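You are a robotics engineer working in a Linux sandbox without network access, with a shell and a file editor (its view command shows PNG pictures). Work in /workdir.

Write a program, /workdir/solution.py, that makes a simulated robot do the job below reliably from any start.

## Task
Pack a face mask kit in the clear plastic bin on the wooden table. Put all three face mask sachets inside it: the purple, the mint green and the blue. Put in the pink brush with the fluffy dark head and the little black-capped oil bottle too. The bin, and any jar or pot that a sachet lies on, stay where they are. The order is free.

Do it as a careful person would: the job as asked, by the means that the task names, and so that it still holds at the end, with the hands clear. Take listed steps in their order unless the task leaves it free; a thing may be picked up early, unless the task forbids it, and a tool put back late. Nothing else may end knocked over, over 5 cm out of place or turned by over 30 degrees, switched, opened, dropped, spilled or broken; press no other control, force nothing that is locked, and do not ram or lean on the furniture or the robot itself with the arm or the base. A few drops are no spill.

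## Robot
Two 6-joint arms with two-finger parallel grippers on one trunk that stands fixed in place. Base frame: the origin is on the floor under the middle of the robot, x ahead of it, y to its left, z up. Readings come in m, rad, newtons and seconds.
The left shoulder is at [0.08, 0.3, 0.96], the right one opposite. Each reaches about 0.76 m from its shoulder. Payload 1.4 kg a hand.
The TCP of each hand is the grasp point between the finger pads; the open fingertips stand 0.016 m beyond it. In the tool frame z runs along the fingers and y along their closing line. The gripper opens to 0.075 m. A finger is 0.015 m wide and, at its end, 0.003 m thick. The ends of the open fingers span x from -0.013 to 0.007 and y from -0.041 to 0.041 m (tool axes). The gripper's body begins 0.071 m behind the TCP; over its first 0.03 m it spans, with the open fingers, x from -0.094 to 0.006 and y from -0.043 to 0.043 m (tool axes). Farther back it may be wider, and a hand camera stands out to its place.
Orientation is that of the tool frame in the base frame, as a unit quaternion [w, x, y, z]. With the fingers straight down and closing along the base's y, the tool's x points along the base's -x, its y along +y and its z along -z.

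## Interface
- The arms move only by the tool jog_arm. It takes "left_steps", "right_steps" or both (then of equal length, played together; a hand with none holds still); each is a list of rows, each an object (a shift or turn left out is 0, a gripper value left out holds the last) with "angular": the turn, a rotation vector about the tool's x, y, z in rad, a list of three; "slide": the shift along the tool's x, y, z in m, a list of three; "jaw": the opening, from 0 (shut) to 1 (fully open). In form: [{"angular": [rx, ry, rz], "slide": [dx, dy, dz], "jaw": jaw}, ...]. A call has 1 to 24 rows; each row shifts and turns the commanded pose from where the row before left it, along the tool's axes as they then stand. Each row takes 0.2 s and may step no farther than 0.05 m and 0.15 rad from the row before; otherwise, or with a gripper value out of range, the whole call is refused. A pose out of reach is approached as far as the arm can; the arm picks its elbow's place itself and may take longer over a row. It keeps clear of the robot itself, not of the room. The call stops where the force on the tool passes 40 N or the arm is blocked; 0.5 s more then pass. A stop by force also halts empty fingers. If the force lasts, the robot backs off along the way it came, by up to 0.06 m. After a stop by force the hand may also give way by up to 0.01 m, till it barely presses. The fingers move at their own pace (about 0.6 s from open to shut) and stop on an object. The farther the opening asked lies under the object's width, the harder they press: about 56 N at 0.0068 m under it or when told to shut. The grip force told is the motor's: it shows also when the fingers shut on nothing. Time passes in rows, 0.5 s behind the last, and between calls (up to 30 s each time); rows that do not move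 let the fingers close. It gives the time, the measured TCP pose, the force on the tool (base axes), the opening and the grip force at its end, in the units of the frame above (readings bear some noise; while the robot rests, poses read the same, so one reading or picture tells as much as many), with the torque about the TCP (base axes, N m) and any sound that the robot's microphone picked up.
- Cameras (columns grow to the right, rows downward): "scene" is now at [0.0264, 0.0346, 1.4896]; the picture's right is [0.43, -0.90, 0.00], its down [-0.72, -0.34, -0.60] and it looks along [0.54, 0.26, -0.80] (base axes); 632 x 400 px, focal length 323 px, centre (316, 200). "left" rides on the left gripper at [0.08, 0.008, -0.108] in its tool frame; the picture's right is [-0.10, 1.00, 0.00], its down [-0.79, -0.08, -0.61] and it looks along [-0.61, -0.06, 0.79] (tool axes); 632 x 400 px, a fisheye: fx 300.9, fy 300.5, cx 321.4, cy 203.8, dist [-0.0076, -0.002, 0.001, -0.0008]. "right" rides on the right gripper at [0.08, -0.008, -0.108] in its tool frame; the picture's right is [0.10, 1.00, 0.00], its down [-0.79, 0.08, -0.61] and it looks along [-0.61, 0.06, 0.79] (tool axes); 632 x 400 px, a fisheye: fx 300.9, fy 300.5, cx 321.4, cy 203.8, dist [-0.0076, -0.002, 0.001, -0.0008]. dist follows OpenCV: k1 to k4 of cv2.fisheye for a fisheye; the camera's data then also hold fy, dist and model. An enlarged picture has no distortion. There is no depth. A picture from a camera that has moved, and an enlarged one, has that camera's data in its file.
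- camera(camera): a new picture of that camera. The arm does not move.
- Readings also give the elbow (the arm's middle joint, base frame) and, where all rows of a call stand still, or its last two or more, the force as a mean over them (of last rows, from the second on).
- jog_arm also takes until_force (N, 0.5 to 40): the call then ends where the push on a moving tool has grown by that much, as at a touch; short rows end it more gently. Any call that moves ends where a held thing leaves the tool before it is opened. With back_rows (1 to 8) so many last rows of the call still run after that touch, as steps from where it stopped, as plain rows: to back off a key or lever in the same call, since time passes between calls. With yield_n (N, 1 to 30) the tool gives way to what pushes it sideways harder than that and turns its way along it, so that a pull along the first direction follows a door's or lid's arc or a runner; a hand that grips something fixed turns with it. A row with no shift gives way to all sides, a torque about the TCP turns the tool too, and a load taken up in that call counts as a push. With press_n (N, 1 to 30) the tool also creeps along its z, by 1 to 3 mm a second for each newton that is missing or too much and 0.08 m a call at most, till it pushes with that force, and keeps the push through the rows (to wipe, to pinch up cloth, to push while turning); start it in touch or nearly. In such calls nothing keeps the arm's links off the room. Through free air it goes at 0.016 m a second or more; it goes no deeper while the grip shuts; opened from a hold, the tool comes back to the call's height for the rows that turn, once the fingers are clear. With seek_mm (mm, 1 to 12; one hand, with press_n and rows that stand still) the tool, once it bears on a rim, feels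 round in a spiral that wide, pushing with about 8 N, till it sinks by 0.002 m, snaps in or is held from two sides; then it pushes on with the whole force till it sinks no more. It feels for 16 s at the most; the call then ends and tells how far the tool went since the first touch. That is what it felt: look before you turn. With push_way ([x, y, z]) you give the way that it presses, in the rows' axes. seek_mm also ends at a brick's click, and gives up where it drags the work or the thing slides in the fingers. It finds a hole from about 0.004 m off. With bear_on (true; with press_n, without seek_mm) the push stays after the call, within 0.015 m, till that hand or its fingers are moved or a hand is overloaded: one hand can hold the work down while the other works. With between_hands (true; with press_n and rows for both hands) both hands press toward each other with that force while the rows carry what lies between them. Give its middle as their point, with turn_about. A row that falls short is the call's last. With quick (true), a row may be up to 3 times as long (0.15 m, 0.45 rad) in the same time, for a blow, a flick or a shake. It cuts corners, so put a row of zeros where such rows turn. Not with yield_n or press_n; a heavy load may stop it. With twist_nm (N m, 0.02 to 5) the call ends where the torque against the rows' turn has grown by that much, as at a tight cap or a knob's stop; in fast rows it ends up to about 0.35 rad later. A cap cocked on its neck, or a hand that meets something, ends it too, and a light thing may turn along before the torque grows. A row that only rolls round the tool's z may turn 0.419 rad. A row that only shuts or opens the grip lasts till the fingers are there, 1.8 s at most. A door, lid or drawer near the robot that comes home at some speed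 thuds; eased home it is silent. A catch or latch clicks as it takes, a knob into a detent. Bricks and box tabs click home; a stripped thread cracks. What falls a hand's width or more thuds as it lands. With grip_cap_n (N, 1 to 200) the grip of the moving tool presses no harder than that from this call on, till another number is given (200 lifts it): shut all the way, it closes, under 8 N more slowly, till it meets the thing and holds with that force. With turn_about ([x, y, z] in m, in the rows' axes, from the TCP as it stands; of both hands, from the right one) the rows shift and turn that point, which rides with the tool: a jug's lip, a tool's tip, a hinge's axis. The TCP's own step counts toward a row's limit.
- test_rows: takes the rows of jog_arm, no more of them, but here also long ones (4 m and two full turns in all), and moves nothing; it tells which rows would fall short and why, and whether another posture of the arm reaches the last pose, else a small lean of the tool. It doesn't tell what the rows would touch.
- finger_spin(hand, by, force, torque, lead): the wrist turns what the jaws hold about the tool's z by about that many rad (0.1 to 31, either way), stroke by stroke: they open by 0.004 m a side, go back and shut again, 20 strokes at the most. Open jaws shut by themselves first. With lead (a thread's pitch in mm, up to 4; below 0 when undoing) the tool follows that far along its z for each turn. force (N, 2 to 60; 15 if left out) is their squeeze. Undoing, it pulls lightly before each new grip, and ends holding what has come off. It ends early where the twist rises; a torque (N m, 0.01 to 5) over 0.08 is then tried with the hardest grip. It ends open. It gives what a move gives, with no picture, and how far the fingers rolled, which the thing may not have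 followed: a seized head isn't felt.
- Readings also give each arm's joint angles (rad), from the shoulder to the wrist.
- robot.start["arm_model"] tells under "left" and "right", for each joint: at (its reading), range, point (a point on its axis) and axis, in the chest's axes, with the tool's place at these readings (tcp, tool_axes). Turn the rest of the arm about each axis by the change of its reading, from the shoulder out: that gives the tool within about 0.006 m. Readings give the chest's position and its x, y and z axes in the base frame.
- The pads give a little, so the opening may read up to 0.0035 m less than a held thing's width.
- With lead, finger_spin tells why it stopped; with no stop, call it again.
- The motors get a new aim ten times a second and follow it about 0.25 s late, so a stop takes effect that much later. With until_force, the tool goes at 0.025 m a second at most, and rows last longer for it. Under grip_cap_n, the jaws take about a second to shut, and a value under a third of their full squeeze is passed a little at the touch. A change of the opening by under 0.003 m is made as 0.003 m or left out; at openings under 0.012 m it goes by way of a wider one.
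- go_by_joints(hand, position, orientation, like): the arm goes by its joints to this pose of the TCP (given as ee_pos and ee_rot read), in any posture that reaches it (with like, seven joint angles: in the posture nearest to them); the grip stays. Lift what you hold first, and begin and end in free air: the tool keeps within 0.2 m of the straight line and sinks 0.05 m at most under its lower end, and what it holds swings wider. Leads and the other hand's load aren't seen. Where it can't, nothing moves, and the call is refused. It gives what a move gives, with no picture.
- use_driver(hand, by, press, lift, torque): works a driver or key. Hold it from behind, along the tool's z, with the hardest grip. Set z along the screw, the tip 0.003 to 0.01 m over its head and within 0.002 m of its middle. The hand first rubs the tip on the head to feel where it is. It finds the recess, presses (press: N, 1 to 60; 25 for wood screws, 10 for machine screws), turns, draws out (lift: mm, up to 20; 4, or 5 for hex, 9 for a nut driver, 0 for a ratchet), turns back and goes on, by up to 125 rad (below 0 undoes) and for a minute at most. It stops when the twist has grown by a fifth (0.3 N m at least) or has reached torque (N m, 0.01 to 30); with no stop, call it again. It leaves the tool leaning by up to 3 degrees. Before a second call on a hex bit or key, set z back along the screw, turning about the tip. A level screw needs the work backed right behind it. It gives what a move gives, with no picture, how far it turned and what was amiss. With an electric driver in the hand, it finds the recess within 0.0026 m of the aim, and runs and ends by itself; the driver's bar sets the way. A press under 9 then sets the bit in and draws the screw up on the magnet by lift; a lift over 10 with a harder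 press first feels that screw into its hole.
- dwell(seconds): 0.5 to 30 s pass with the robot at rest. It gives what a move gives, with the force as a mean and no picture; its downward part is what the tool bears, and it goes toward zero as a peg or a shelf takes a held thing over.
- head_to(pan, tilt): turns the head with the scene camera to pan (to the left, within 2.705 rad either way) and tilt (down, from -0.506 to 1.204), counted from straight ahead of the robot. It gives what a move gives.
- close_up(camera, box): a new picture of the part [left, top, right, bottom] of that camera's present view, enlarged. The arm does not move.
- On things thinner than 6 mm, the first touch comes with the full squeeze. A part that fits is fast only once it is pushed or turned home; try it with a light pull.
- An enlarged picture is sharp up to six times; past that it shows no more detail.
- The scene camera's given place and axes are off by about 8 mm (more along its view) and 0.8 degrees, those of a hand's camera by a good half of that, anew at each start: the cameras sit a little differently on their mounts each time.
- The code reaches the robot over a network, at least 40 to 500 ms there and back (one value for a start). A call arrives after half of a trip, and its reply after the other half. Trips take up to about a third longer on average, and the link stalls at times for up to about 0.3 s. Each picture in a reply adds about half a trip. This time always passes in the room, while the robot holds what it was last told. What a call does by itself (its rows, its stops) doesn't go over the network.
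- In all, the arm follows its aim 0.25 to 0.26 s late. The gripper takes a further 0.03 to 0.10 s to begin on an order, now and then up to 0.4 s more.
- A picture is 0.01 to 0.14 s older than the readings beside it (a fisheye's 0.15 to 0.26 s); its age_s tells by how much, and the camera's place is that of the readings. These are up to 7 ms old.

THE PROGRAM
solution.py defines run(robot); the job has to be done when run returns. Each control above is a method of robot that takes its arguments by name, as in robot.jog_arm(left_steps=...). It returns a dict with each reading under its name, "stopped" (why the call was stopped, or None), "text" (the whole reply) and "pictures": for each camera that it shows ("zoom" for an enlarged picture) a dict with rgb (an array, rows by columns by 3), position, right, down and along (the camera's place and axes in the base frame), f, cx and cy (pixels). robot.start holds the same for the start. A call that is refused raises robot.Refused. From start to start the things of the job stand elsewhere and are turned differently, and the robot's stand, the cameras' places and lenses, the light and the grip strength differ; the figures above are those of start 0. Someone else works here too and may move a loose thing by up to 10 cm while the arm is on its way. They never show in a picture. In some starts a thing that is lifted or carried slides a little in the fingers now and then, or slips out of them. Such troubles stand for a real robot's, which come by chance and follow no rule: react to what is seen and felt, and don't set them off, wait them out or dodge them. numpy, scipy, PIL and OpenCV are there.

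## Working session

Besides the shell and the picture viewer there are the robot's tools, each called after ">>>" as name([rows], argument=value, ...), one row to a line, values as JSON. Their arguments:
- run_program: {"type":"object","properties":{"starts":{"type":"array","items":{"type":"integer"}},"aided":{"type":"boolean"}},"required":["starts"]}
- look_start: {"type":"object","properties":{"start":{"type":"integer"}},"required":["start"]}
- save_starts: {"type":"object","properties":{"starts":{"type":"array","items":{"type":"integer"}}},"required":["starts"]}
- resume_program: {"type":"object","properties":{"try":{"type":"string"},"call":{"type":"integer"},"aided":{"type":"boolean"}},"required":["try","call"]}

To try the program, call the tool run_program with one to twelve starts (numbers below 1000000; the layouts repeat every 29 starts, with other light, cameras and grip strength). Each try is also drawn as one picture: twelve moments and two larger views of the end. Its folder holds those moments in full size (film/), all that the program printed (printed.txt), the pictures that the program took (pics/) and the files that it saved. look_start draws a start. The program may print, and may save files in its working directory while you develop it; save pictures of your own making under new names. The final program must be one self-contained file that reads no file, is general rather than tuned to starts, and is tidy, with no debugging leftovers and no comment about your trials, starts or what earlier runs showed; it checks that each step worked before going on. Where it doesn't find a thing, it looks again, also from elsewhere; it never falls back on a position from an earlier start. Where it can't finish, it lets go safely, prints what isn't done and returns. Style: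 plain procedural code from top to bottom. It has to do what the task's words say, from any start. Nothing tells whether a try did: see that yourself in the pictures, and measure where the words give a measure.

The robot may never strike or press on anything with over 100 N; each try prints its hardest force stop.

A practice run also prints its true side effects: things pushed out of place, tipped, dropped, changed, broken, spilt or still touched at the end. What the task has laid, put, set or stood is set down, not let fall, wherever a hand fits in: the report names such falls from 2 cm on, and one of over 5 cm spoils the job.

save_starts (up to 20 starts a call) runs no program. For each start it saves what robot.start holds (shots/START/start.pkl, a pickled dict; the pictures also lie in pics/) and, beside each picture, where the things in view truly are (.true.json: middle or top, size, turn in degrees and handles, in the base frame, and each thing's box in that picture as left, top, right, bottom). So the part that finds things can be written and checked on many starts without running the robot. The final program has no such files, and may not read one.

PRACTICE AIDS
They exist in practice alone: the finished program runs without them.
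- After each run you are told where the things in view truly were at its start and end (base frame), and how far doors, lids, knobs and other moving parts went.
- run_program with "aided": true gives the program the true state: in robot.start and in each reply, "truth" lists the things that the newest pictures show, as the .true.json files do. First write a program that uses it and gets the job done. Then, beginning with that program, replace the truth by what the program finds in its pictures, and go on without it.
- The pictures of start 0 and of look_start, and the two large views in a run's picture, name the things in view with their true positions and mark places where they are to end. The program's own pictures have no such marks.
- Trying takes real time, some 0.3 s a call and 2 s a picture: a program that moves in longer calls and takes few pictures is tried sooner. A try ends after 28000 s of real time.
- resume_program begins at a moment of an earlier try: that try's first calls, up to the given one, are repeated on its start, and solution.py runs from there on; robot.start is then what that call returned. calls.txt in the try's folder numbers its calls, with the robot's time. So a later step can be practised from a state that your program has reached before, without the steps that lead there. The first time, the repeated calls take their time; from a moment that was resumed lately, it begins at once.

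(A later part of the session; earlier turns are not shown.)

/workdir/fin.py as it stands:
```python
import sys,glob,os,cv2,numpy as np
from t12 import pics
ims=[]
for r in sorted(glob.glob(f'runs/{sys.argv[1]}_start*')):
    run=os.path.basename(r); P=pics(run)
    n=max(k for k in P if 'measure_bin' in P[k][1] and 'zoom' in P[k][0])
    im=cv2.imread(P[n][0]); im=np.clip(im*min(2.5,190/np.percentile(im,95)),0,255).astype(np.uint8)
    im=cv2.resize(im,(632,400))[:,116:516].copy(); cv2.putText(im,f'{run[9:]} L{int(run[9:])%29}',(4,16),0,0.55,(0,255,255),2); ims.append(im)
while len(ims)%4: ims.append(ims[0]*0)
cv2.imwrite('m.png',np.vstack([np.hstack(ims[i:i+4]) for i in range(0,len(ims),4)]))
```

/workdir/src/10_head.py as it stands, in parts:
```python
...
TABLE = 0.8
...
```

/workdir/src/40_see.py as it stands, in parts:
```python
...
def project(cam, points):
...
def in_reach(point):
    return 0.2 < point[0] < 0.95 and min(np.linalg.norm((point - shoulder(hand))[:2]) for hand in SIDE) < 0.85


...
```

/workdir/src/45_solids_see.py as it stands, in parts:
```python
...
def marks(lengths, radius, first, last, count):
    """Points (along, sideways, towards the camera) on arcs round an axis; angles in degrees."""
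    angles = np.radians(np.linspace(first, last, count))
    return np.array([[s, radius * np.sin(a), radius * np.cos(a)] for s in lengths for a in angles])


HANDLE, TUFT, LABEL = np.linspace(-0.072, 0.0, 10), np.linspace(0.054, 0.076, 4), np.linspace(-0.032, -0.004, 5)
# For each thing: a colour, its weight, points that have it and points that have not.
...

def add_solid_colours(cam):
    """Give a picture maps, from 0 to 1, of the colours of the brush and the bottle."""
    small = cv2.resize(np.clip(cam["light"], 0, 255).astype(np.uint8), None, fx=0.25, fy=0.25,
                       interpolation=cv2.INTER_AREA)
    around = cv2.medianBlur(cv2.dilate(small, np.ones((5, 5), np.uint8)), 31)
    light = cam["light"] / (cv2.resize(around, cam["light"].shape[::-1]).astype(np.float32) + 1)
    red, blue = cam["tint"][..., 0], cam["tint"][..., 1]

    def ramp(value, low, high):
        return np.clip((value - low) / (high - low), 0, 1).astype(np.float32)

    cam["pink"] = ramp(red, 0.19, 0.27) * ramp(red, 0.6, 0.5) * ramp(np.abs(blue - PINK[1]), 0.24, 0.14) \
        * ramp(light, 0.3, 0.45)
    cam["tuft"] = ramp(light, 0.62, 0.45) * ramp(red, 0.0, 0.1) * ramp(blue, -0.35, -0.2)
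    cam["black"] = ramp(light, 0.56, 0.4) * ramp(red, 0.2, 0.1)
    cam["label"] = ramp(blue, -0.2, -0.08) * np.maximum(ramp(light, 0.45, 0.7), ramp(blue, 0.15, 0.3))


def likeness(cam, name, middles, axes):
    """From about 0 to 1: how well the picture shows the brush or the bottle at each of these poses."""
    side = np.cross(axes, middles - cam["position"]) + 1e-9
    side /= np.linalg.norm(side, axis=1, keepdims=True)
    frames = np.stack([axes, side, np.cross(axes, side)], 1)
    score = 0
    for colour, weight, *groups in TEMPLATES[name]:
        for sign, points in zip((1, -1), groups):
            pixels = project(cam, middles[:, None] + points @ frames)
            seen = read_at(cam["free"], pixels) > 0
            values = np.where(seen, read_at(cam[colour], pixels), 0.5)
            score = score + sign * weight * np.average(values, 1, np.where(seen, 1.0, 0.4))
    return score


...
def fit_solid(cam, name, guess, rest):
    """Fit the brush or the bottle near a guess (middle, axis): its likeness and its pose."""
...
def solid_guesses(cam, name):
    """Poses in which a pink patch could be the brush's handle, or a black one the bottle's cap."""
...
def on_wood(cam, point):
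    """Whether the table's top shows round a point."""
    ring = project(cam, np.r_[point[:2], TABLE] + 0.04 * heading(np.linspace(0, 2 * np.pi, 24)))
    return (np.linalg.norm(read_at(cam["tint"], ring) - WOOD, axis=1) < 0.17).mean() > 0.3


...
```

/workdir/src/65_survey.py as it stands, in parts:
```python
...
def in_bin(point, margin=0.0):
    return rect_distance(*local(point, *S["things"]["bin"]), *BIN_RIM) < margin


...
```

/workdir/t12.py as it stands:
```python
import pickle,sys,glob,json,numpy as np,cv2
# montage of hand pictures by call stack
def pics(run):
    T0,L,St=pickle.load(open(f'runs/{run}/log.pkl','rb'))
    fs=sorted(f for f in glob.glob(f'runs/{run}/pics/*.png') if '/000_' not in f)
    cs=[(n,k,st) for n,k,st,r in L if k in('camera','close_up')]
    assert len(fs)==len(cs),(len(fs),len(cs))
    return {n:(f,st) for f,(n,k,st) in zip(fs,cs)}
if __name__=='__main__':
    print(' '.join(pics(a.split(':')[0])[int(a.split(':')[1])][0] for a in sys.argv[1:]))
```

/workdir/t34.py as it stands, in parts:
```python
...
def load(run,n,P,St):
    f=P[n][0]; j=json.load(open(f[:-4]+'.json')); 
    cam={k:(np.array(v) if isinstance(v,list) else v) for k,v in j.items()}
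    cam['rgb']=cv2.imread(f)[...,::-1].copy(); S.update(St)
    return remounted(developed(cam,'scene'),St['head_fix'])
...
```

```bash
cd /workdir; python3 fin.py 029; grep -E "^#" runs/029_start9314/log.txt | grep -v "fit_sachet\|search_bin\|plan_sachet" | sed -n 12,50p | cut -c1-210
```

```text
#99 floor_change [] 1.
#99 see_on_table ['bottle'] (0.9418, ([ 0.4163 -0.0072  0.8415], [0. 0. 1.]))
#99 see_on_table ['brush'] (0.9708, ([0.4367 0.3042 0.81  ], [-1.      0.0073  0.065 ]))
#99 survey [] ()
#99 plan_solid ['bottle'] (1.893, left, (0.5236, 1, 0.033))
#103 still_there ['bottle'] True
#110 take_solid ['bottle', 'left'] {name:bottle, grip:(0.5236, 1, 0.033), standing:True, offset:[0.0147 0.     0.0273], gap:0.031, lift:([ 0.4137 -0.0096  0.873   0.4137 -0.0096  0.998 ], [-0.866  0.     0.5   
#111 jog_arm deliver>straight>follow>jog 249.3 stopped in row 8 (left hand): the held thing left the tool; the commanded pose is now the measured one ['stopped in row 8 (left hand): the held thing left the tool
#111 FAILED stopped in row 8 (left hand): the held thing left the tool; the commanded pose is now the measured one in deliver>straight>follow>jog
#114 see_on_table ['bottle'] (0.6699, ([0.2986 0.6318 0.816 ], [-0.2531 -0.9674  0.    ]))
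#115 see_on_table ['bottle'] (0.3664, ([0.2858 0.4946 0.816 ], [-0.0133 -0.9999  0.    ]))
#115 see_in_bin ['bottle'] (0.2123, ([0.5573 0.0779 0.8481], [0. 0. 1.]))
#115 see_on_table ['brush'] (0.9743, ([0.4365 0.3044 0.81  ], [-1.      0.0091  0.065 ]))
#118 see_on_table ['bottle'] (0.7518, ([0.7277 0.361  0.816 ], [-0.9404 -0.34    0.    ]))
#119 see_on_table ['bottle'] (0.6281, ([0.7134 0.3249 0.816 ], [-0.5258  0.8506  0.    ]))
#119 see_in_bin ['bottle'] (0.2123, ([0.5573 0.0779 0.8481], [0. 0. 1.]))
#122 see_on_table ['bottle'] (0.5574, ([0.708  0.3838 0.816 ], [-0.5321 -0.8467  0.    ]))
#123 see_on_table ['bottle'] (0.6062, ([0.7078 0.3217 0.816 ], [-0.4278  0.9039  0.    ]))
#123 see_in_bin ['bottle'] (0.2123, ([0.5573 0.0779 0.8481], [0. 0. 1.]))
#126 see_on_table ['bottle'] (0.6253, ([ 0.5367 -0.062   0.816 ], [-0.9701  0.2427  0.    ]))
#127 see_on_table ['bottle'] (0.6695, ([ 0.5375 -0.0606  0.816 ], [-0.9814  0.1921  0.    ]))
#127 see_in_bin ['bottle'] (0.2123, ([0.5573 0.0779 0.8481], [0. 0. 1.]))
#130 see_on_table ['bottle'] (0.591, ([0.7253 0.3597 0.816 ], [-0.963  -0.2695  0.    ]))
#131 see_on_table ['bottle'] (0.5632, ([0.7091 0.3221 0.816 ], [-0.4757  0.8796  0.    ]))
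#131 see_in_bin ['bottle'] (0.2123, ([0.5573 0.0779 0.8481], [0. 0. 1.]))
#131 survey [] (bottle)
#135 still_there ['mint'] True
#139 take_sachet ['mint', 'left'] {name:mint, grip:(0.0006719, 1, -7.605e-05), lift:([0.6444 0.3682 0.8993 0.6504 0.3682 0.9493 0.6624 0.3682 1.0433], [..])}
#146 still_there ['bin'] True
#156 see_on_table ['bottle'] (0.672, ([0.2983 0.632  0.816 ], [-0.244  -0.9698  0.    ]))
#157 see_on_table ['bottle'] (0.3763, ([0.2854 0.4944 0.816 ], [-0.0075 -1.      0.    ]))
#157 see_in_bin ['bottle'] (0.1763, ([0.4891 0.2226 0.8481], [0. 0. 1.]))
#157 floor_change [] 1.
#157 see_on_table ['brush'] (0.9603, ([0.4364 0.3043 0.81  ], [-1.      0.0097  0.065 ]))
#160 see_on_table ['bottle'] (0.7482, ([ 0.4625 -0.0508  0.8415], [0. 0. 1.]))
#161 see_on_table ['bottle'] (0.715, ([ 0.4629 -0.0511  0.8415], [0. 0. 1.]))
#161 see_in_bin ['bottle'] (0.1756, ([0.4858 0.2208 0.8517], [0. 0. 1.]))
#164 see_on_table ['bottle'] (0.3072, ([0.5052 0.4129 0.816 ], [ 0.9992 -0.04    0.    ]))
#164 see_in_bin ['bottle'] (0.1756, ([0.4858 0.2208 0.8517], [0. 0. 1.]))
```

View /workdir/m.png

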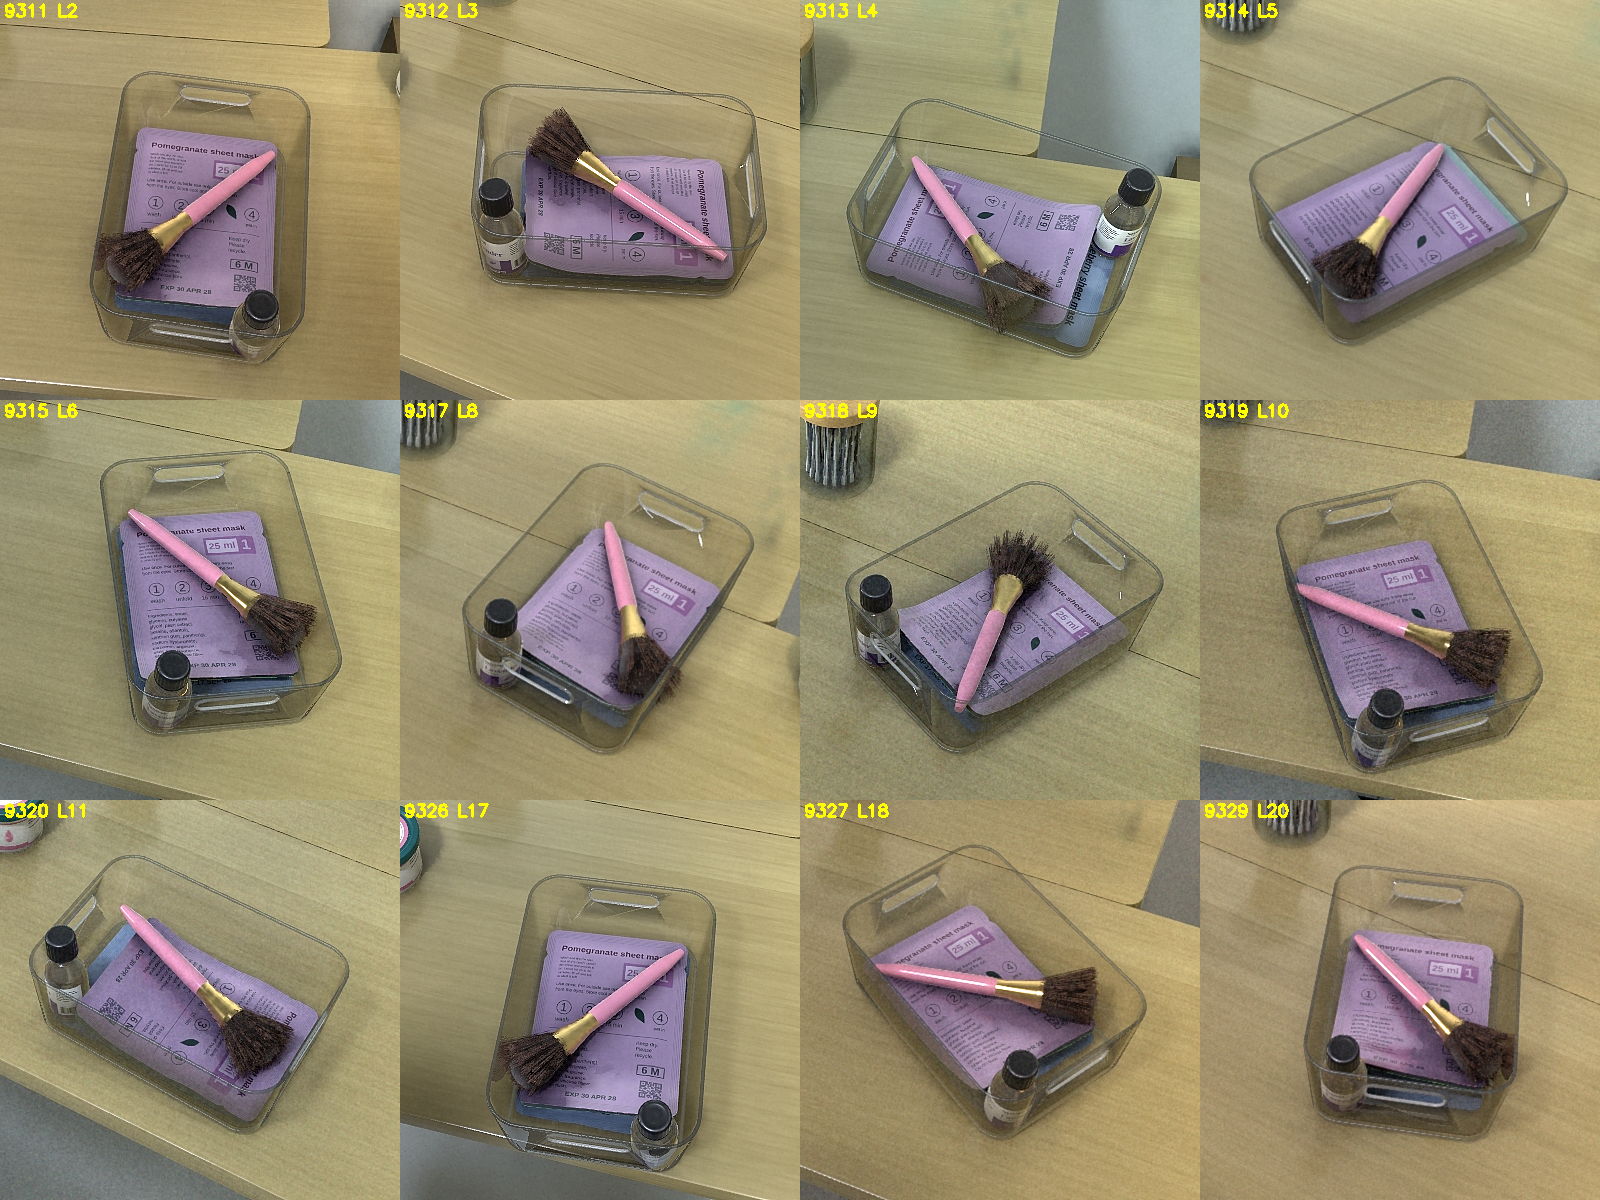

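View /workdir/runs/029_start9314/film.png

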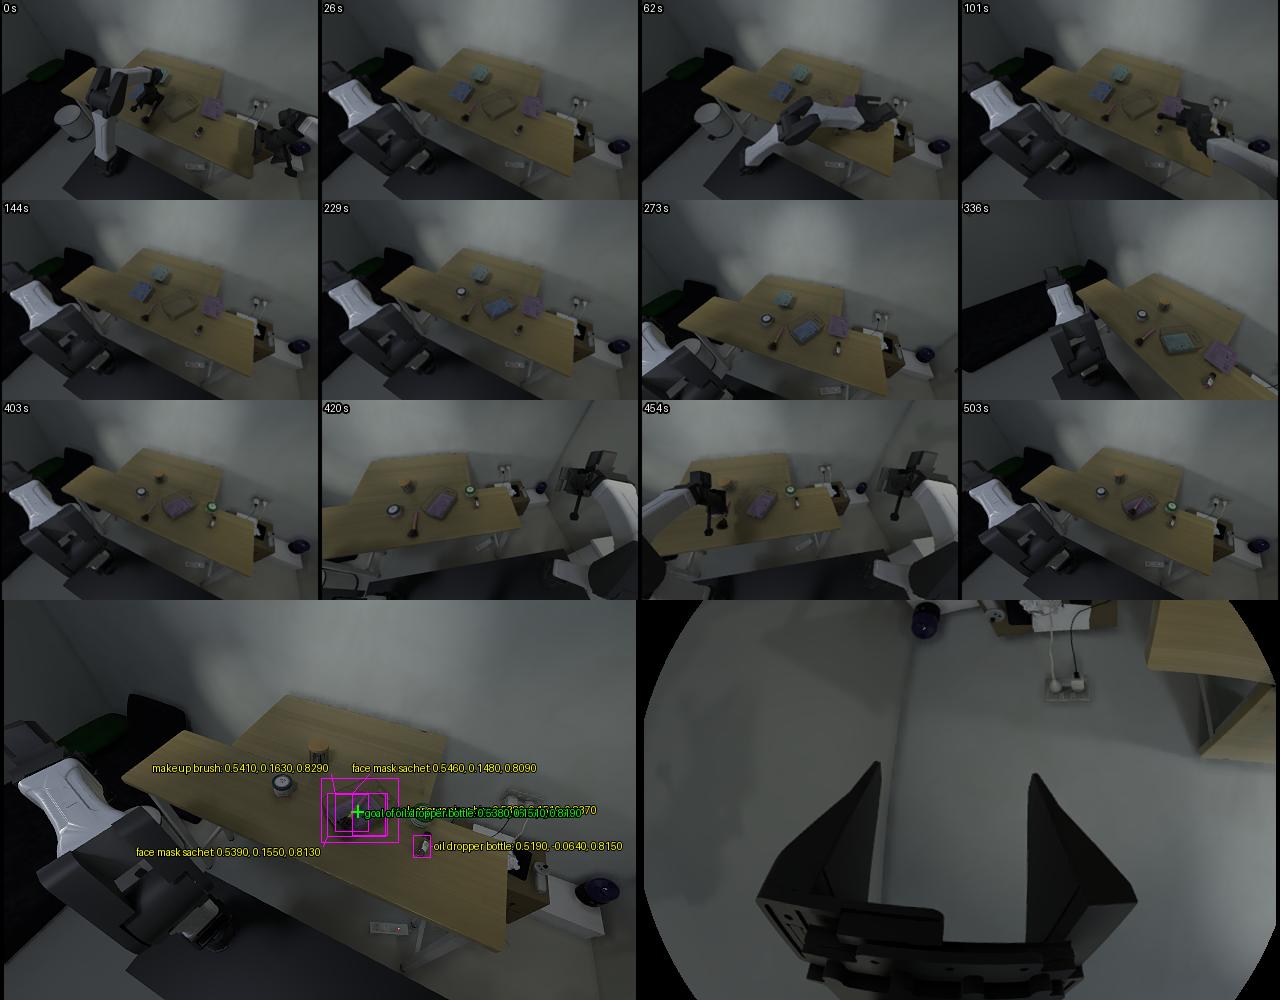

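```bash
cd /workdir; grep -E "^#" runs/029_start9314/log.txt | grep -E "bottle|survey|FAILED" | sed -n 42,90p | cut -c1-150; python3 - <<'EOF'
import pickle,numpy as np,cv2
from t12 import pics
np.set_printoptions(precision=4,suppress=True,linewidth=200)
T0,L,St=pickle.load(open('runs/029_start9314/log.pkl','rb'))
for n,k,st,d in L:
    if 104<=n<=113 and 'left_ee_pos' in d: print(n,st[-40:],d['clock'],d['left_ee_pos'],d['left_finger_gap'],d['left_grip_force'],d['left_contact_force'])
P=pics('029_start9314'); ims=[]
for n in (114,118,127,161):
    im=cv2.imread(P[n][0]); im=np.clip(im*min(2.5,190/np.percentile(im,95)),0,255).astype(np.uint8); im=cv2.resize(im,(790,500)); cv2.putText(im,f'#{n}',(4,16),0,0.55,(0,255,255),2); ims.append(im)
cv2.imwrite('m.png',np.vstack([np.hstack(ims[:2]),np.hstack(ims[2:])]))
EOF
```

```text
#201 see_on_table ['bottle'] (0.7474, ([ 0.5678 -0.0395  0.816 ], [-0.5342 -0.8453  0.    ]))
#201 see_in_bin ['bottle'] (0.2838, ([0.4542 0.1749 0.8262], [-0.5478 -0.8366  0.    ]))
#204 see_on_table ['bottle'] (0.7073, ([ 0.5058 -0.0627  0.8415], [0. 0. 1.]))
#205 see_on_table ['bottle'] (0.7573, ([ 0.5681 -0.0408  0.816 ], [-0.4902 -0.8716  0.    ]))
#205 see_in_bin ['bottle'] (0.2844, ([0.4523 0.1742 0.8298], [-0.5555 -0.8315  0.    ]))
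#205 survey [] ()
#205 plan_solid ['bottle'] (inf, None, None)
#205 FAILED no way to take it was found in run>run>pack_kit>pack_solid
#209 see_on_table ['bottle'] (0.7305, ([ 0.5683 -0.0404  0.816 ], [-0.5448 -0.8386  0.    ]))
#210 see_on_table ['bottle'] (0.7437, ([ 0.5674 -0.0397  0.816 ], [-0.5385 -0.8427  0.    ]))
#210 see_in_bin ['bottle'] (0.2883, ([0.4523 0.1742 0.8298], [-0.5672 -0.8236  0.    ]))
#213 see_on_table ['bottle'] (0.7043, ([ 0.5062 -0.0626  0.8415], [0. 0. 1.]))
#214 see_on_table ['bottle'] (0.77, ([ 0.568  -0.0407  0.816 ], [-0.4837 -0.8752  0.    ]))
#214 see_in_bin ['bottle'] (0.2883, ([0.4523 0.1742 0.8298], [-0.5672 -0.8236  0.    ]))
#214 survey [] ()
#214 plan_solid ['bottle'] (inf, None, None)
#214 FAILED no way to take it was found in run>run>pack_kit>pack_solid
#218 see_on_table ['bottle'] (0.7376, ([ 0.5687 -0.0404  0.816 ], [-0.5448 -0.8386  0.    ]))
#219 see_on_table ['bottle'] (0.7478, ([ 0.5673 -0.04    0.816 ], [-0.5385 -0.8427  0.    ]))
#219 see_in_bin ['bottle'] (0.2978, ([0.4516 0.1749 0.8298], [-0.5671 -0.8236  0.    ]))
#222 see_on_table ['bottle'] (0.7105, ([ 0.5057 -0.0629  0.8415], [0. 0. 1.]))
#223 see_on_table ['bottle'] (0.7506, ([ 0.5677 -0.0405  0.816 ], [-0.4738 -0.8806  0.    ]))
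#223 see_in_bin ['bottle'] (0.2978, ([0.4516 0.1749 0.8298], [-0.5671 -0.8236  0.    ]))
#223 survey [] ()
#260 see_on_table ['bottle'] (0.7295, ([ 0.5686 -0.0402  0.816 ], [-0.5467 -0.8373  0.    ]))
#261 see_on_table ['bottle'] (0.7585, ([ 0.5679 -0.0396  0.816 ], [-0.5385 -0.8427  0.    ]))
#261 see_in_bin ['bottle'] (0.4016, ([0.5188 0.1524 0.8298], [-0.9969  0.0784  0.    ]))
#261 survey [] ()
#261 plan_solid ['bottle'] (inf, None, None)
#261 FAILED no way to take it was found in run>run>pack_kit>pack_solid
#263 see_on_table ['bottle'] (0.7333, ([ 0.5686 -0.0402  0.816 ], [-0.5459 -0.8379  0.    ]))
#264 see_on_table ['bottle'] (0.7552, ([ 0.5676 -0.0398  0.816 ], [-0.5427 -0.84    0.    ]))
#264 see_in_bin ['bottle'] (0.4217, ([0.4725 0.1858 0.8298], [ 0.2182 -0.9759  0.    ]))
#264 survey [] ()
#264 plan_solid ['bottle'] (inf, None, None)
#264 FAILED no way to take it was found in run>run>pack_kit>pack_solid
#266 see_on_table ['bottle'] (0.7325, ([ 0.5685 -0.0402  0.816 ], [-0.5448 -0.8386  0.    ]))
#267 see_on_table ['bottle'] (0.7567, ([ 0.5679 -0.0396  0.816 ], [-0.5385 -0.8427  0.    ]))
#267 see_in_bin ['bottle'] (0.3995, ([0.5187 0.1519 0.8298], [-0.9953  0.0965  0.    ]))
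#267 survey [] ()
#267 plan_solid ['bottle'] (inf, None, None)
#267 FAILED no way to take it was found in run>run>pack_kit>pack_solid
#269 see_on_table ['bottle'] (0.7362, ([ 0.5685 -0.0401  0.816 ], [-0.5448 -0.8386  0.    ]))
#270 see_on_table ['bottle'] (0.7622, ([ 0.5679 -0.0396  0.816 ], [-0.5385 -0.8427  0.    ]))
#270 see_in_bin ['bottle'] (0.4245, ([0.4734 0.1857 0.8298], [ 0.2228 -0.9749  0.    ]))
#270 survey [] ()
104 g>take_solid>straight>follow>jog 237.6 [0.3891, -0.0031, 0.9243] 0.0577 0.1 [-3.5, 3.3, 0.4]
105 take_solid>settle>straight>follow>jog 238.6 [0.3925, -0.0025, 0.9225] 0.0577 0.1 [3.2, -5.1, 2.9]
106 take_solid>settle>straight>follow>jog 239.6 [0.3907, -0.0021, 0.9198] 0.0577 0.2 [-0.2, -0.3, 0.4]
107 take_solid>settle>straight>follow>jog 240.6 [0.3902, -0.0023, 0.92] 0.0577 0.0 [0.8, -0.1, 0.5]
108 g>take_solid>straight>follow>jog 243.0 [0.419, -0.0016, 0.875] 0.0577 0.1 [-3.2, 1.9, -0.3]
109 take_solid>settle>straight>follow>jog 244.2 [0.4207, -0.0033, 0.8691] 0.0577 0.1 [-1.9, 0.2, 1.1]
110 pack_solid>g>take_solid>shut>jog 246.6 [0.4218, -0.0029, 0.8689] 0.0229 38.9 [-0.3, -0.4, 1.1]
111 pack_solid>deliver>straight>follow>jog 249.3 [0.4203, -0.0015, 0.9472] 0.0 38.6 [-0.1, 0.4, 0.7]
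112 withdraw>park>swing>follow>jog 254.3 [0.1538, 0.6318, 1.0453] 0.0 38.4 [2.2, 1.9, 2.3]
```

View /workdir/m.png

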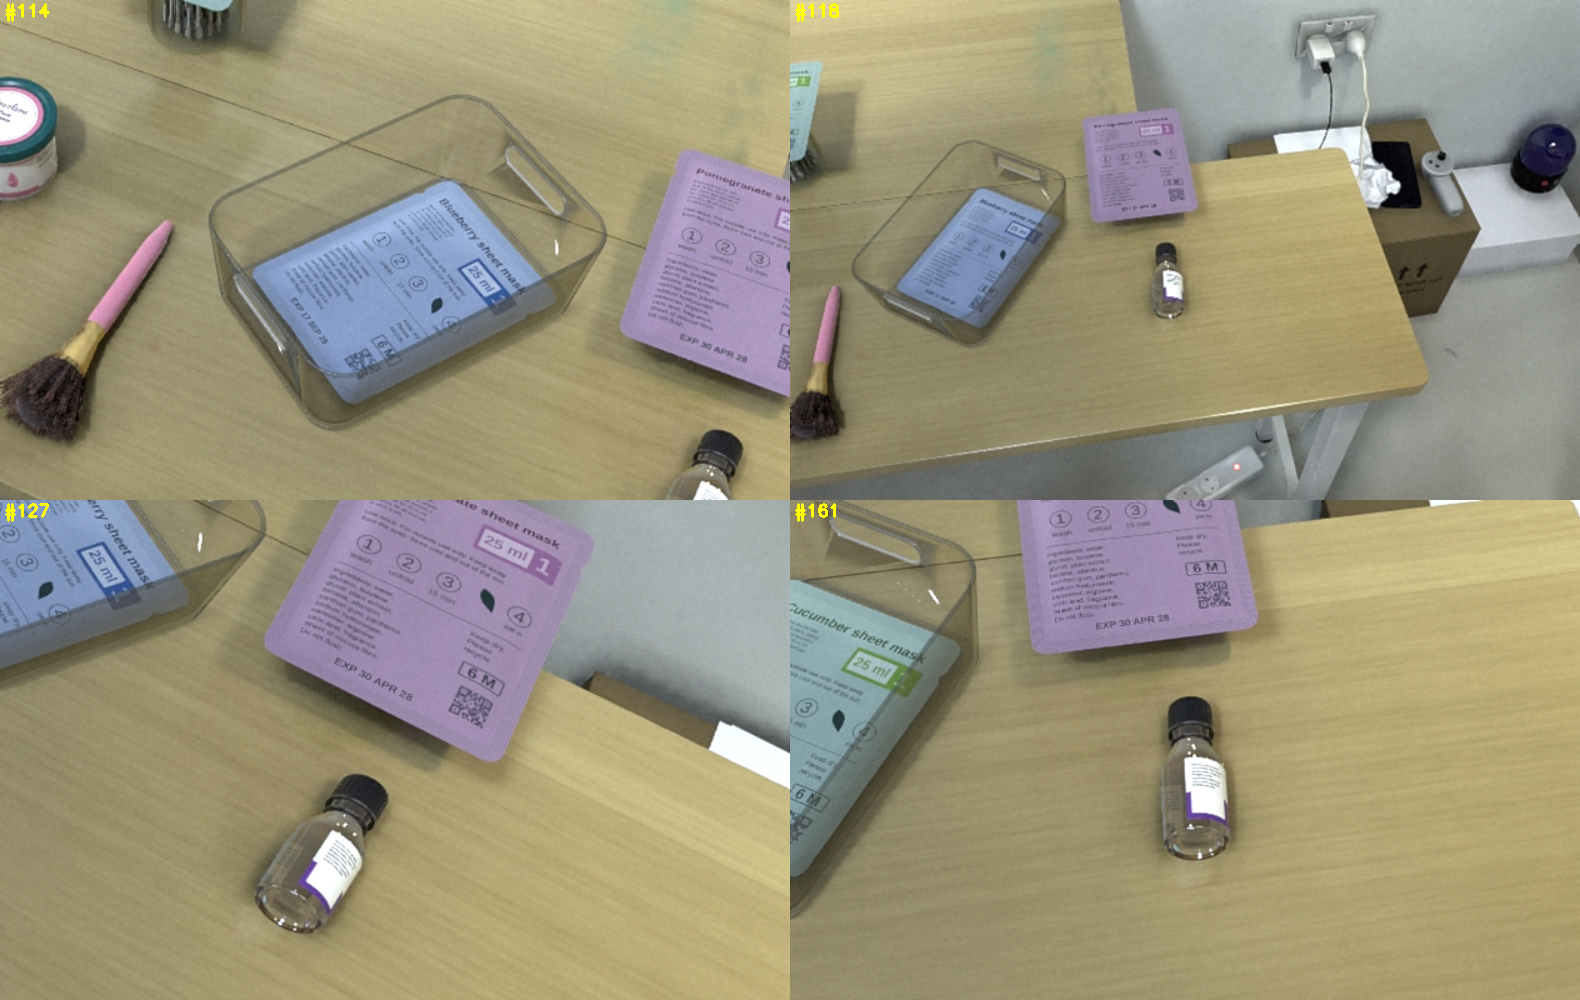

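```bash
cd /workdir; cat > t44.py <<'EOF'
from t34 import *
rows=[]
def feats(cam):
    logs=np.log(cv2.GaussianBlur(cam['rgb'].astype(np.float32),(0,0),max(0.8,0.0012*cam['f']/0.85))+1); L=logs.mean(2); s=max(0.8,0.0012*cam['f']/0.85)
    g=np.hypot(cv2.Sobel(L,-1,1,0),cv2.Sobel(L,-1,0,1))/8*s
    return [cam['rgb'][...,::-1]*(200/np.percentile(cam['rgb'],95)),(cam['tint'][...,1]+0.35)/0.4*255,g/0.08*255,cv2.GaussianBlur(np.tanh(g/0.03),(0,0),2*s)*255,cam['black']*255]
for run,n,p in (('029_start9314',118,[0.519,-0.064,0.816]),('029_start9314',161,[0.519,-0.064,0.816]),('029_start9314',205,[0.519,-0.064,0.816]),('029_start9314',98,[0.42,-0.008,0.84]),('027_start9287',96,[0.37,-0.003,0.84])):
    T0,L,St=pickle.load(open(f'runs/{run}/log.pkl','rb')); P=pics(run); n=n if n in P else min(k for k in P if k>n); cam=load(run,n,P,St); add_solid_colours(cam)
    u,v=project(cam,np.array(p)); h=0.075*cam['f']/0.85; print(run,n,cam['rgb'].shape,cam['f'],u,v)
    M=np.float32([[150/h,0,150-u*150/h],[0,150/h,150-v*150/h]])
    rows.append(np.hstack([cv2.warpAffine(np.clip(f if f.ndim==3 else np.dstack([f]*3),0,255).astype(np.uint8),M,(300,300)) for f in feats(cam)]))
cv2.imwrite('m.png',np.vstack(rows))
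EOF
python3 t44.py
```

```text
029_start9314 118 (400, 632, 3) 602.0 305.8629531443045 193.16402971935992
029_start9314 161 (400, 632, 3) 1287.2 330.9295187145824 155.54928034321932
029_start9314 205 (400, 632, 3) 1336.1 321.42913850038997 214.71348270721853
029_start9314 98 (400, 632, 3) 619.9 486.9610174367555 315.9450044097182
027_start9287 96 (400, 632, 3) 622.2 475.50306170560947 345.35103569122066
```

View /workdir/m.png

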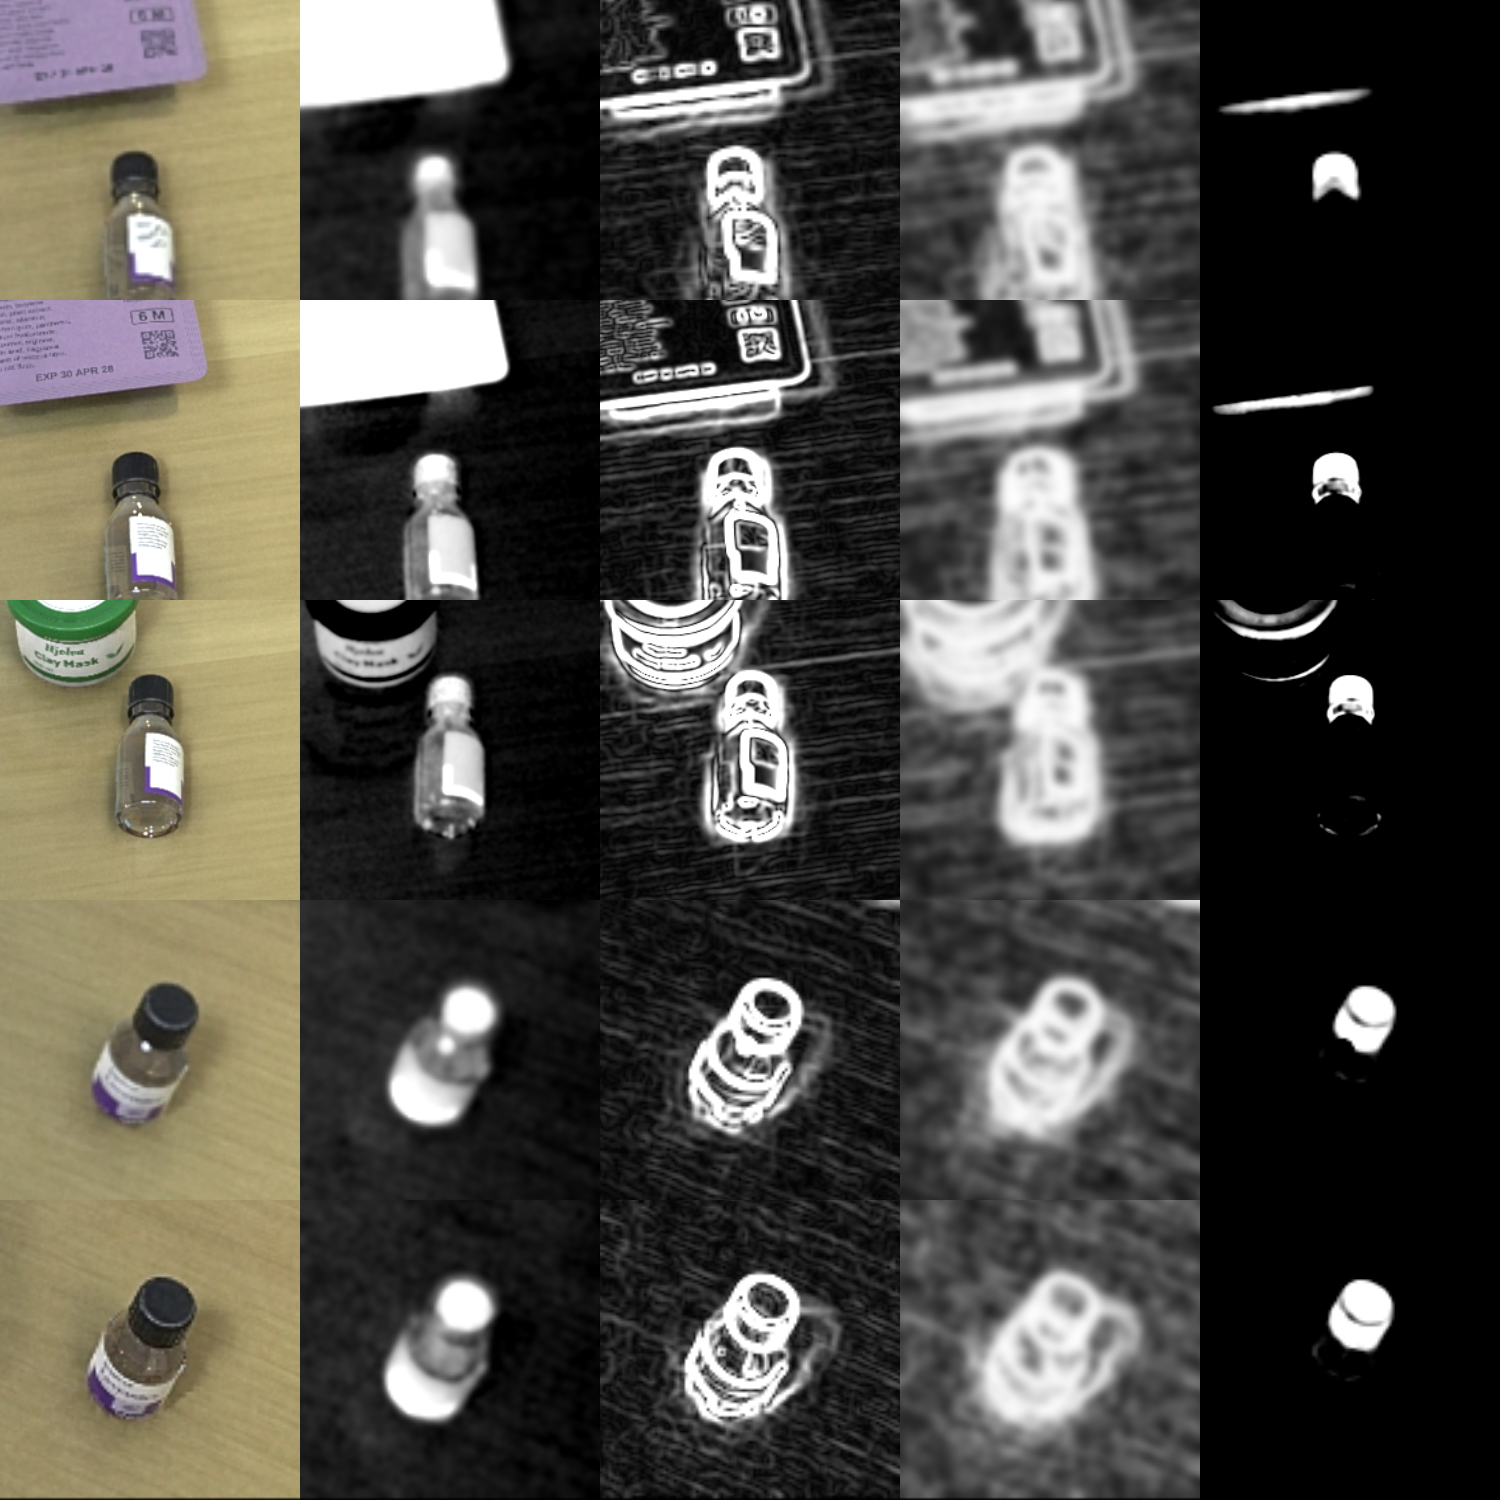

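```bash
cd /workdir; cp -r src dev/src_v29; python3 - <<'EOF'
s=open('src/45_solids_see.py').read()
i=s.index('HANDLE, TUFT, LABEL'); j=s.index('def add_solid_colours')
s=s[:i]+'''HANDLE, TUFT, BODY = np.linspace(-0.072, 0.0, 10), np.linspace(0.054, 0.076, 4), np.linspace(-0.038, 0.004, 6)
CAP_MARKS = (np.vstack([marks([0.027], 0.009, -90, 90, 7), marks([0.039], 0.009, 0, 330, 12)]),
             np.vstack([marks([0.021], 0.0155, -90, 90, 7), marks([0.044], 0.0155, 90, 270, 7)]))
# For each thing: a colour, its weight, points that have it and points that have not.
TEMPLATES = {
    "brush": [("pink", 0.5, marks(HANDLE, 0.007, -35, 35, 3), marks(HANDLE, 0.0105, -90, 90, 2)),
              ("pink", 0.2, marks([-0.083, -0.08, 0.002, 0.005], 0.002, 0, 0, 1),
               marks([-0.096, -0.093, 0.013, 0.016], 0.002, 0, 0, 1)),
              ("tuft", 0.3, marks(TUFT, 0.012, -50, 50, 3), marks([0.02, 0.03, -0.11, -0.13], 0.008, -20, 20, 2))],
    "bottle": [("black", 0.5, *CAP_MARKS),
               ("glass", 0.3, marks(BODY, 0.013, -90, 90, 5), marks(BODY, 0.0205, -90, 90, 2)),
               ("glass", 0.2, marks([-0.038], 0.012, -70, 70, 7), marks([-0.046], 0.02, -70, 70, 7))],
    "cap": [("black", 1.0, *CAP_MARKS)]}


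'''+s[j:]
s=s.replace('''    small = cv2.resize(np.clip(cam["light"], 0, 255).astype(np.uint8), None, fx=0.25, fy=0.25,
                       interpolation=cv2.INTER_AREA)
    around = cv2.medianBlur(cv2.dilate(small, np.ones((5, 5), np.uint8)), 31)
    light = cam["light"] / (cv2.resize(around, cam["light"].shape[::-1]).astype(np.float32) + 1)
    red, blue = cam["tint"][..., 0], cam["tint"][..., 1]

    def ramp(value, low, high):
        return np.clip((value - low) / (high - low), 0, 1).astype(np.float32)
''','''    def around(image):
        small = cv2.resize(np.clip(image, 0, 255).astype(np.uint8), None, fx=0.25, fy=0.25, interpolation=cv2.INTER_AREA)
        typical = cv2.medianBlur(cv2.dilate(small, np.ones((5, 5), np.uint8)), 31)
        return cv2.resize(typical, image.shape[::-1]).astype(np.float32)

    def ramp(value, low, high):
        return np.clip((value - low) / (high - low), 0, 1).astype(np.float32)

    light = cam["light"] / (around(cam["light"]) + 1)
    red, blue = cam["tint"][..., 0], cam["tint"][..., 1]
''')
s=s.replace('''    cam["label"] = ramp(blue, -0.2, -0.08) * np.maximum(ramp(light, 0.45, 0.7), ramp(blue, 0.15, 0.3))
''','''    cam["glass"] = ramp(blue + np.maximum(around(-500 * blue) / 500, 0.2), 0.04, 0.09)
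''')
s=s.replace('''    frames = np.stack([axes, side, np.cross(axes, side)], 1)
''','''    front = np.cross(axes, side)
    if name != "brush":
        front *= np.sign(((cam["position"] - middles) * axes).sum(1))[:, None]
    frames = np.stack([axes, side, front], 1)
''')
open('src/45_solids_see.py','w').write(s)
EOF
cat > t45.py <<'EOF'
import os
from t34 import *
from multiprocessing import Pool
np.set_printoptions(precision=3,suppress=True,linewidth=200)
def allsee(cam,name):
    add_solid_colours(cam); out=[]
    for middles, axes in solid_guesses(cam, name):
        score = likeness(cam, name, middles, axes); best = score.argmax()
        if score[best] > 0.25 and in_reach(middles[best]) and on_wood(cam, middles[best]):
            out.append(fit_solid(cam, name, (middles[best], axes[best]), TABLE))
    return sorted(out,key=lambda o:-o[0])
def one(run):
    T0,L,St=pickle.load(open(f'runs/{run}/log.pkl','rb')); P=pics(run); log=open(f'runs/{run}/log.txt').read()
    take=int(re.search(r"#(\d+) take_solid \['bottle",log)[1])
    m=[m for m in re.finditer(r"#(\d+) see_on_table \['bottle'\] \([\d.]+, \(\[([^\]]*)\]",log) if int(m[1])<take][-1]; ref=np.array(m[2].split(),float)
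    res=[]
    for n in sorted(P):
        if P[n][1].endswith(('survey>zoom','place_solid>zoom')):
            cam=load(run,n,P,St); o=allsee(cam,'bottle')
            good=[x for x in o if n<take and np.linalg.norm(x[1][0]-ref)<0.012]; bad=[x for x in o if not any(x is g for g in good) and not (n>take and in_bin(x[1][0],0.06))]
            res.append((run,n,n<take,good[0][0] if good else 0,(good[0][1][0]-ref)[:2]*1e3 if good else np.zeros(2),bad[0] if bad else (0,None)))
    return res
if __name__=='__main__':
    runs=[os.path.basename(r) for r in sorted(glob.glob('runs/02[579]_start*'))]
    R=[x for r in Pool(2).map(one,runs) for x in r]
    print('good',np.sort([x[3] for x in R if x[2]])[:25]); print('err',np.mean([x[4] for x in R if x[3]],0),np.std([x[4] for x in R if x[3]],0))
    print('least lead',np.sort([x[3]-x[5][0] for x in R if x[3]])[:8])
    for x in sorted([x for x in R if '9314' not in x[0]],key=lambda x:-x[5][0])[:10]: print(x[:4],round(x[5][0],2),*x[5][1])
    for x in R:
        if '9314' in x[0] and not x[2] and x[5][0] and x[1]<225: print(x[1],round(x[5][0],2),*x[5][1])
EOF
OMP_NUM_THREADS=1 python3 t45.py
```

```text
good [0.    0.    0.    0.    0.    0.    0.    0.908 0.913 0.917 0.919 0.926 0.927 0.929 0.93  0.931 0.932 0.935 0.936 0.937 0.941 0.942 0.942 0.944 0.946]
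err [-0.508  0.194] [0.264 0.298]
least lead [0.192 0.193 0.202 0.235 0.24  0.243 0.249 0.249]
('027_start9299', 22, True, np.float64(0.9723916498616976)) 0.78 [ 0.487 -0.261  0.816] [ 0.861 -0.508  0.   ]
('027_start9299', 97, True, np.float64(0.9691452241706429)) 0.78 [ 0.487 -0.261  0.816] [ 0.861 -0.509  0.   ]
('027_start9299', 77, True, np.float64(0.9709925527579846)) 0.77 [ 0.487 -0.261  0.816] [ 0.863 -0.506  0.   ]
('027_start9306', 98, True, np.float64(0.9592607161706956)) 0.72 [0.423 0.075 0.816] [1.    0.002 0.   ]
('025_start9009', 17, True, np.float64(0.9633936093176567)) 0.71 [ 0.487 -0.255  0.816] [ 0.893 -0.449  0.   ]
('029_start9312', 98, True, np.float64(0.9899645849278098)) 0.71 [ 0.48  -0.022  0.816] [ 0.989 -0.145  0.   ]
('029_start9312', 22, True, np.float64(0.9872922436971414)) 0.71 [ 0.481 -0.022  0.816] [ 0.99  -0.142  0.   ]
('027_start9306', 107, True, np.float64(0.9685563227016114)) 0.71 [0.424 0.074 0.816] [0.999 0.041 0.   ]
('029_start9312', 76, True, np.float64(0.9850241913972422)) 0.71 [ 0.481 -0.022  0.816] [ 0.99  -0.141  0.   ]
('027_start9306', 76, True, np.float64(0.9737323363640702)) 0.71 [0.425 0.075 0.816] [1.    0.027 0.   ]
113 0.9 [ 0.472 -0.051  0.816] [ 0.996 -0.092  0.   ]
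118 0.9 [ 0.472 -0.051  0.816] [ 0.995 -0.099  0.   ]
119 0.53 [0.712 0.324 0.816] [-0.485  0.874  0.   ]
122 0.48 [0.724 0.359 0.816] [-1.   -0.03  0.  ]
123 0.49 [0.708 0.322 0.816] [-0.425  0.905  0.   ]
126 0.9 [ 0.471 -0.051  0.816] [ 0.995 -0.096  0.   ]
127 0.91 [ 0.473 -0.052  0.816] [ 0.996 -0.092  0.   ]
130 0.42 [0.726 0.358 0.816] [-0.976 -0.216  0.   ]
131 0.47 [0.706 0.32  0.816] [-0.389  0.921  0.   ]
155 0.91 [ 0.472 -0.051  0.816] [ 0.996 -0.089  0.   ]
160 0.9 [ 0.471 -0.051  0.816] [ 0.996 -0.093  0.   ]
161 0.93 [ 0.473 -0.051  0.816] [ 0.995 -0.096  0.   ]
167 0.89 [ 0.472 -0.051  0.816] [ 0.995 -0.097  0.   ]
168 0.91 [ 0.473 -0.052  0.816] [ 0.996 -0.092  0.   ]
171 0.35 [0.521 0.442 0.816] [0.676 0.737 0.   ]
199 0.91 [ 0.518 -0.063  0.816] [ 0.988 -0.152  0.   ]
201 0.89 [ 0.518 -0.063  0.816] [ 0.987 -0.159  0.   ]
204 0.89 [ 0.519 -0.063  0.816] [ 0.99  -0.144  0.   ]
205 0.91 [ 0.519 -0.063  0.816] [ 0.988 -0.155  0.   ]
208 0.91 [ 0.518 -0.063  0.816] [ 0.99  -0.144  0.   ]
210 0.9 [ 0.518 -0.063  0.816] [ 0.988 -0.156  0.   ]
213 0.9 [ 0.518 -0.063  0.816] [ 0.99  -0.144  0.   ]
214 0.9 [ 0.518 -0.063  0.816] [ 0.988 -0.153  0.   ]
217 0.9 [ 0.518 -0.063  0.816] [ 0.989 -0.15   0.   ]
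219 0.91 [ 0.519 -0.063  0.816] [ 0.986 -0.166  0.   ]
222 0.9 [ 0.518 -0.063  0.816] [ 0.99  -0.139  0.   ]
223 0.91 [ 0.519 -0.063  0.816] [ 0.987 -0.158  0.   ]
```

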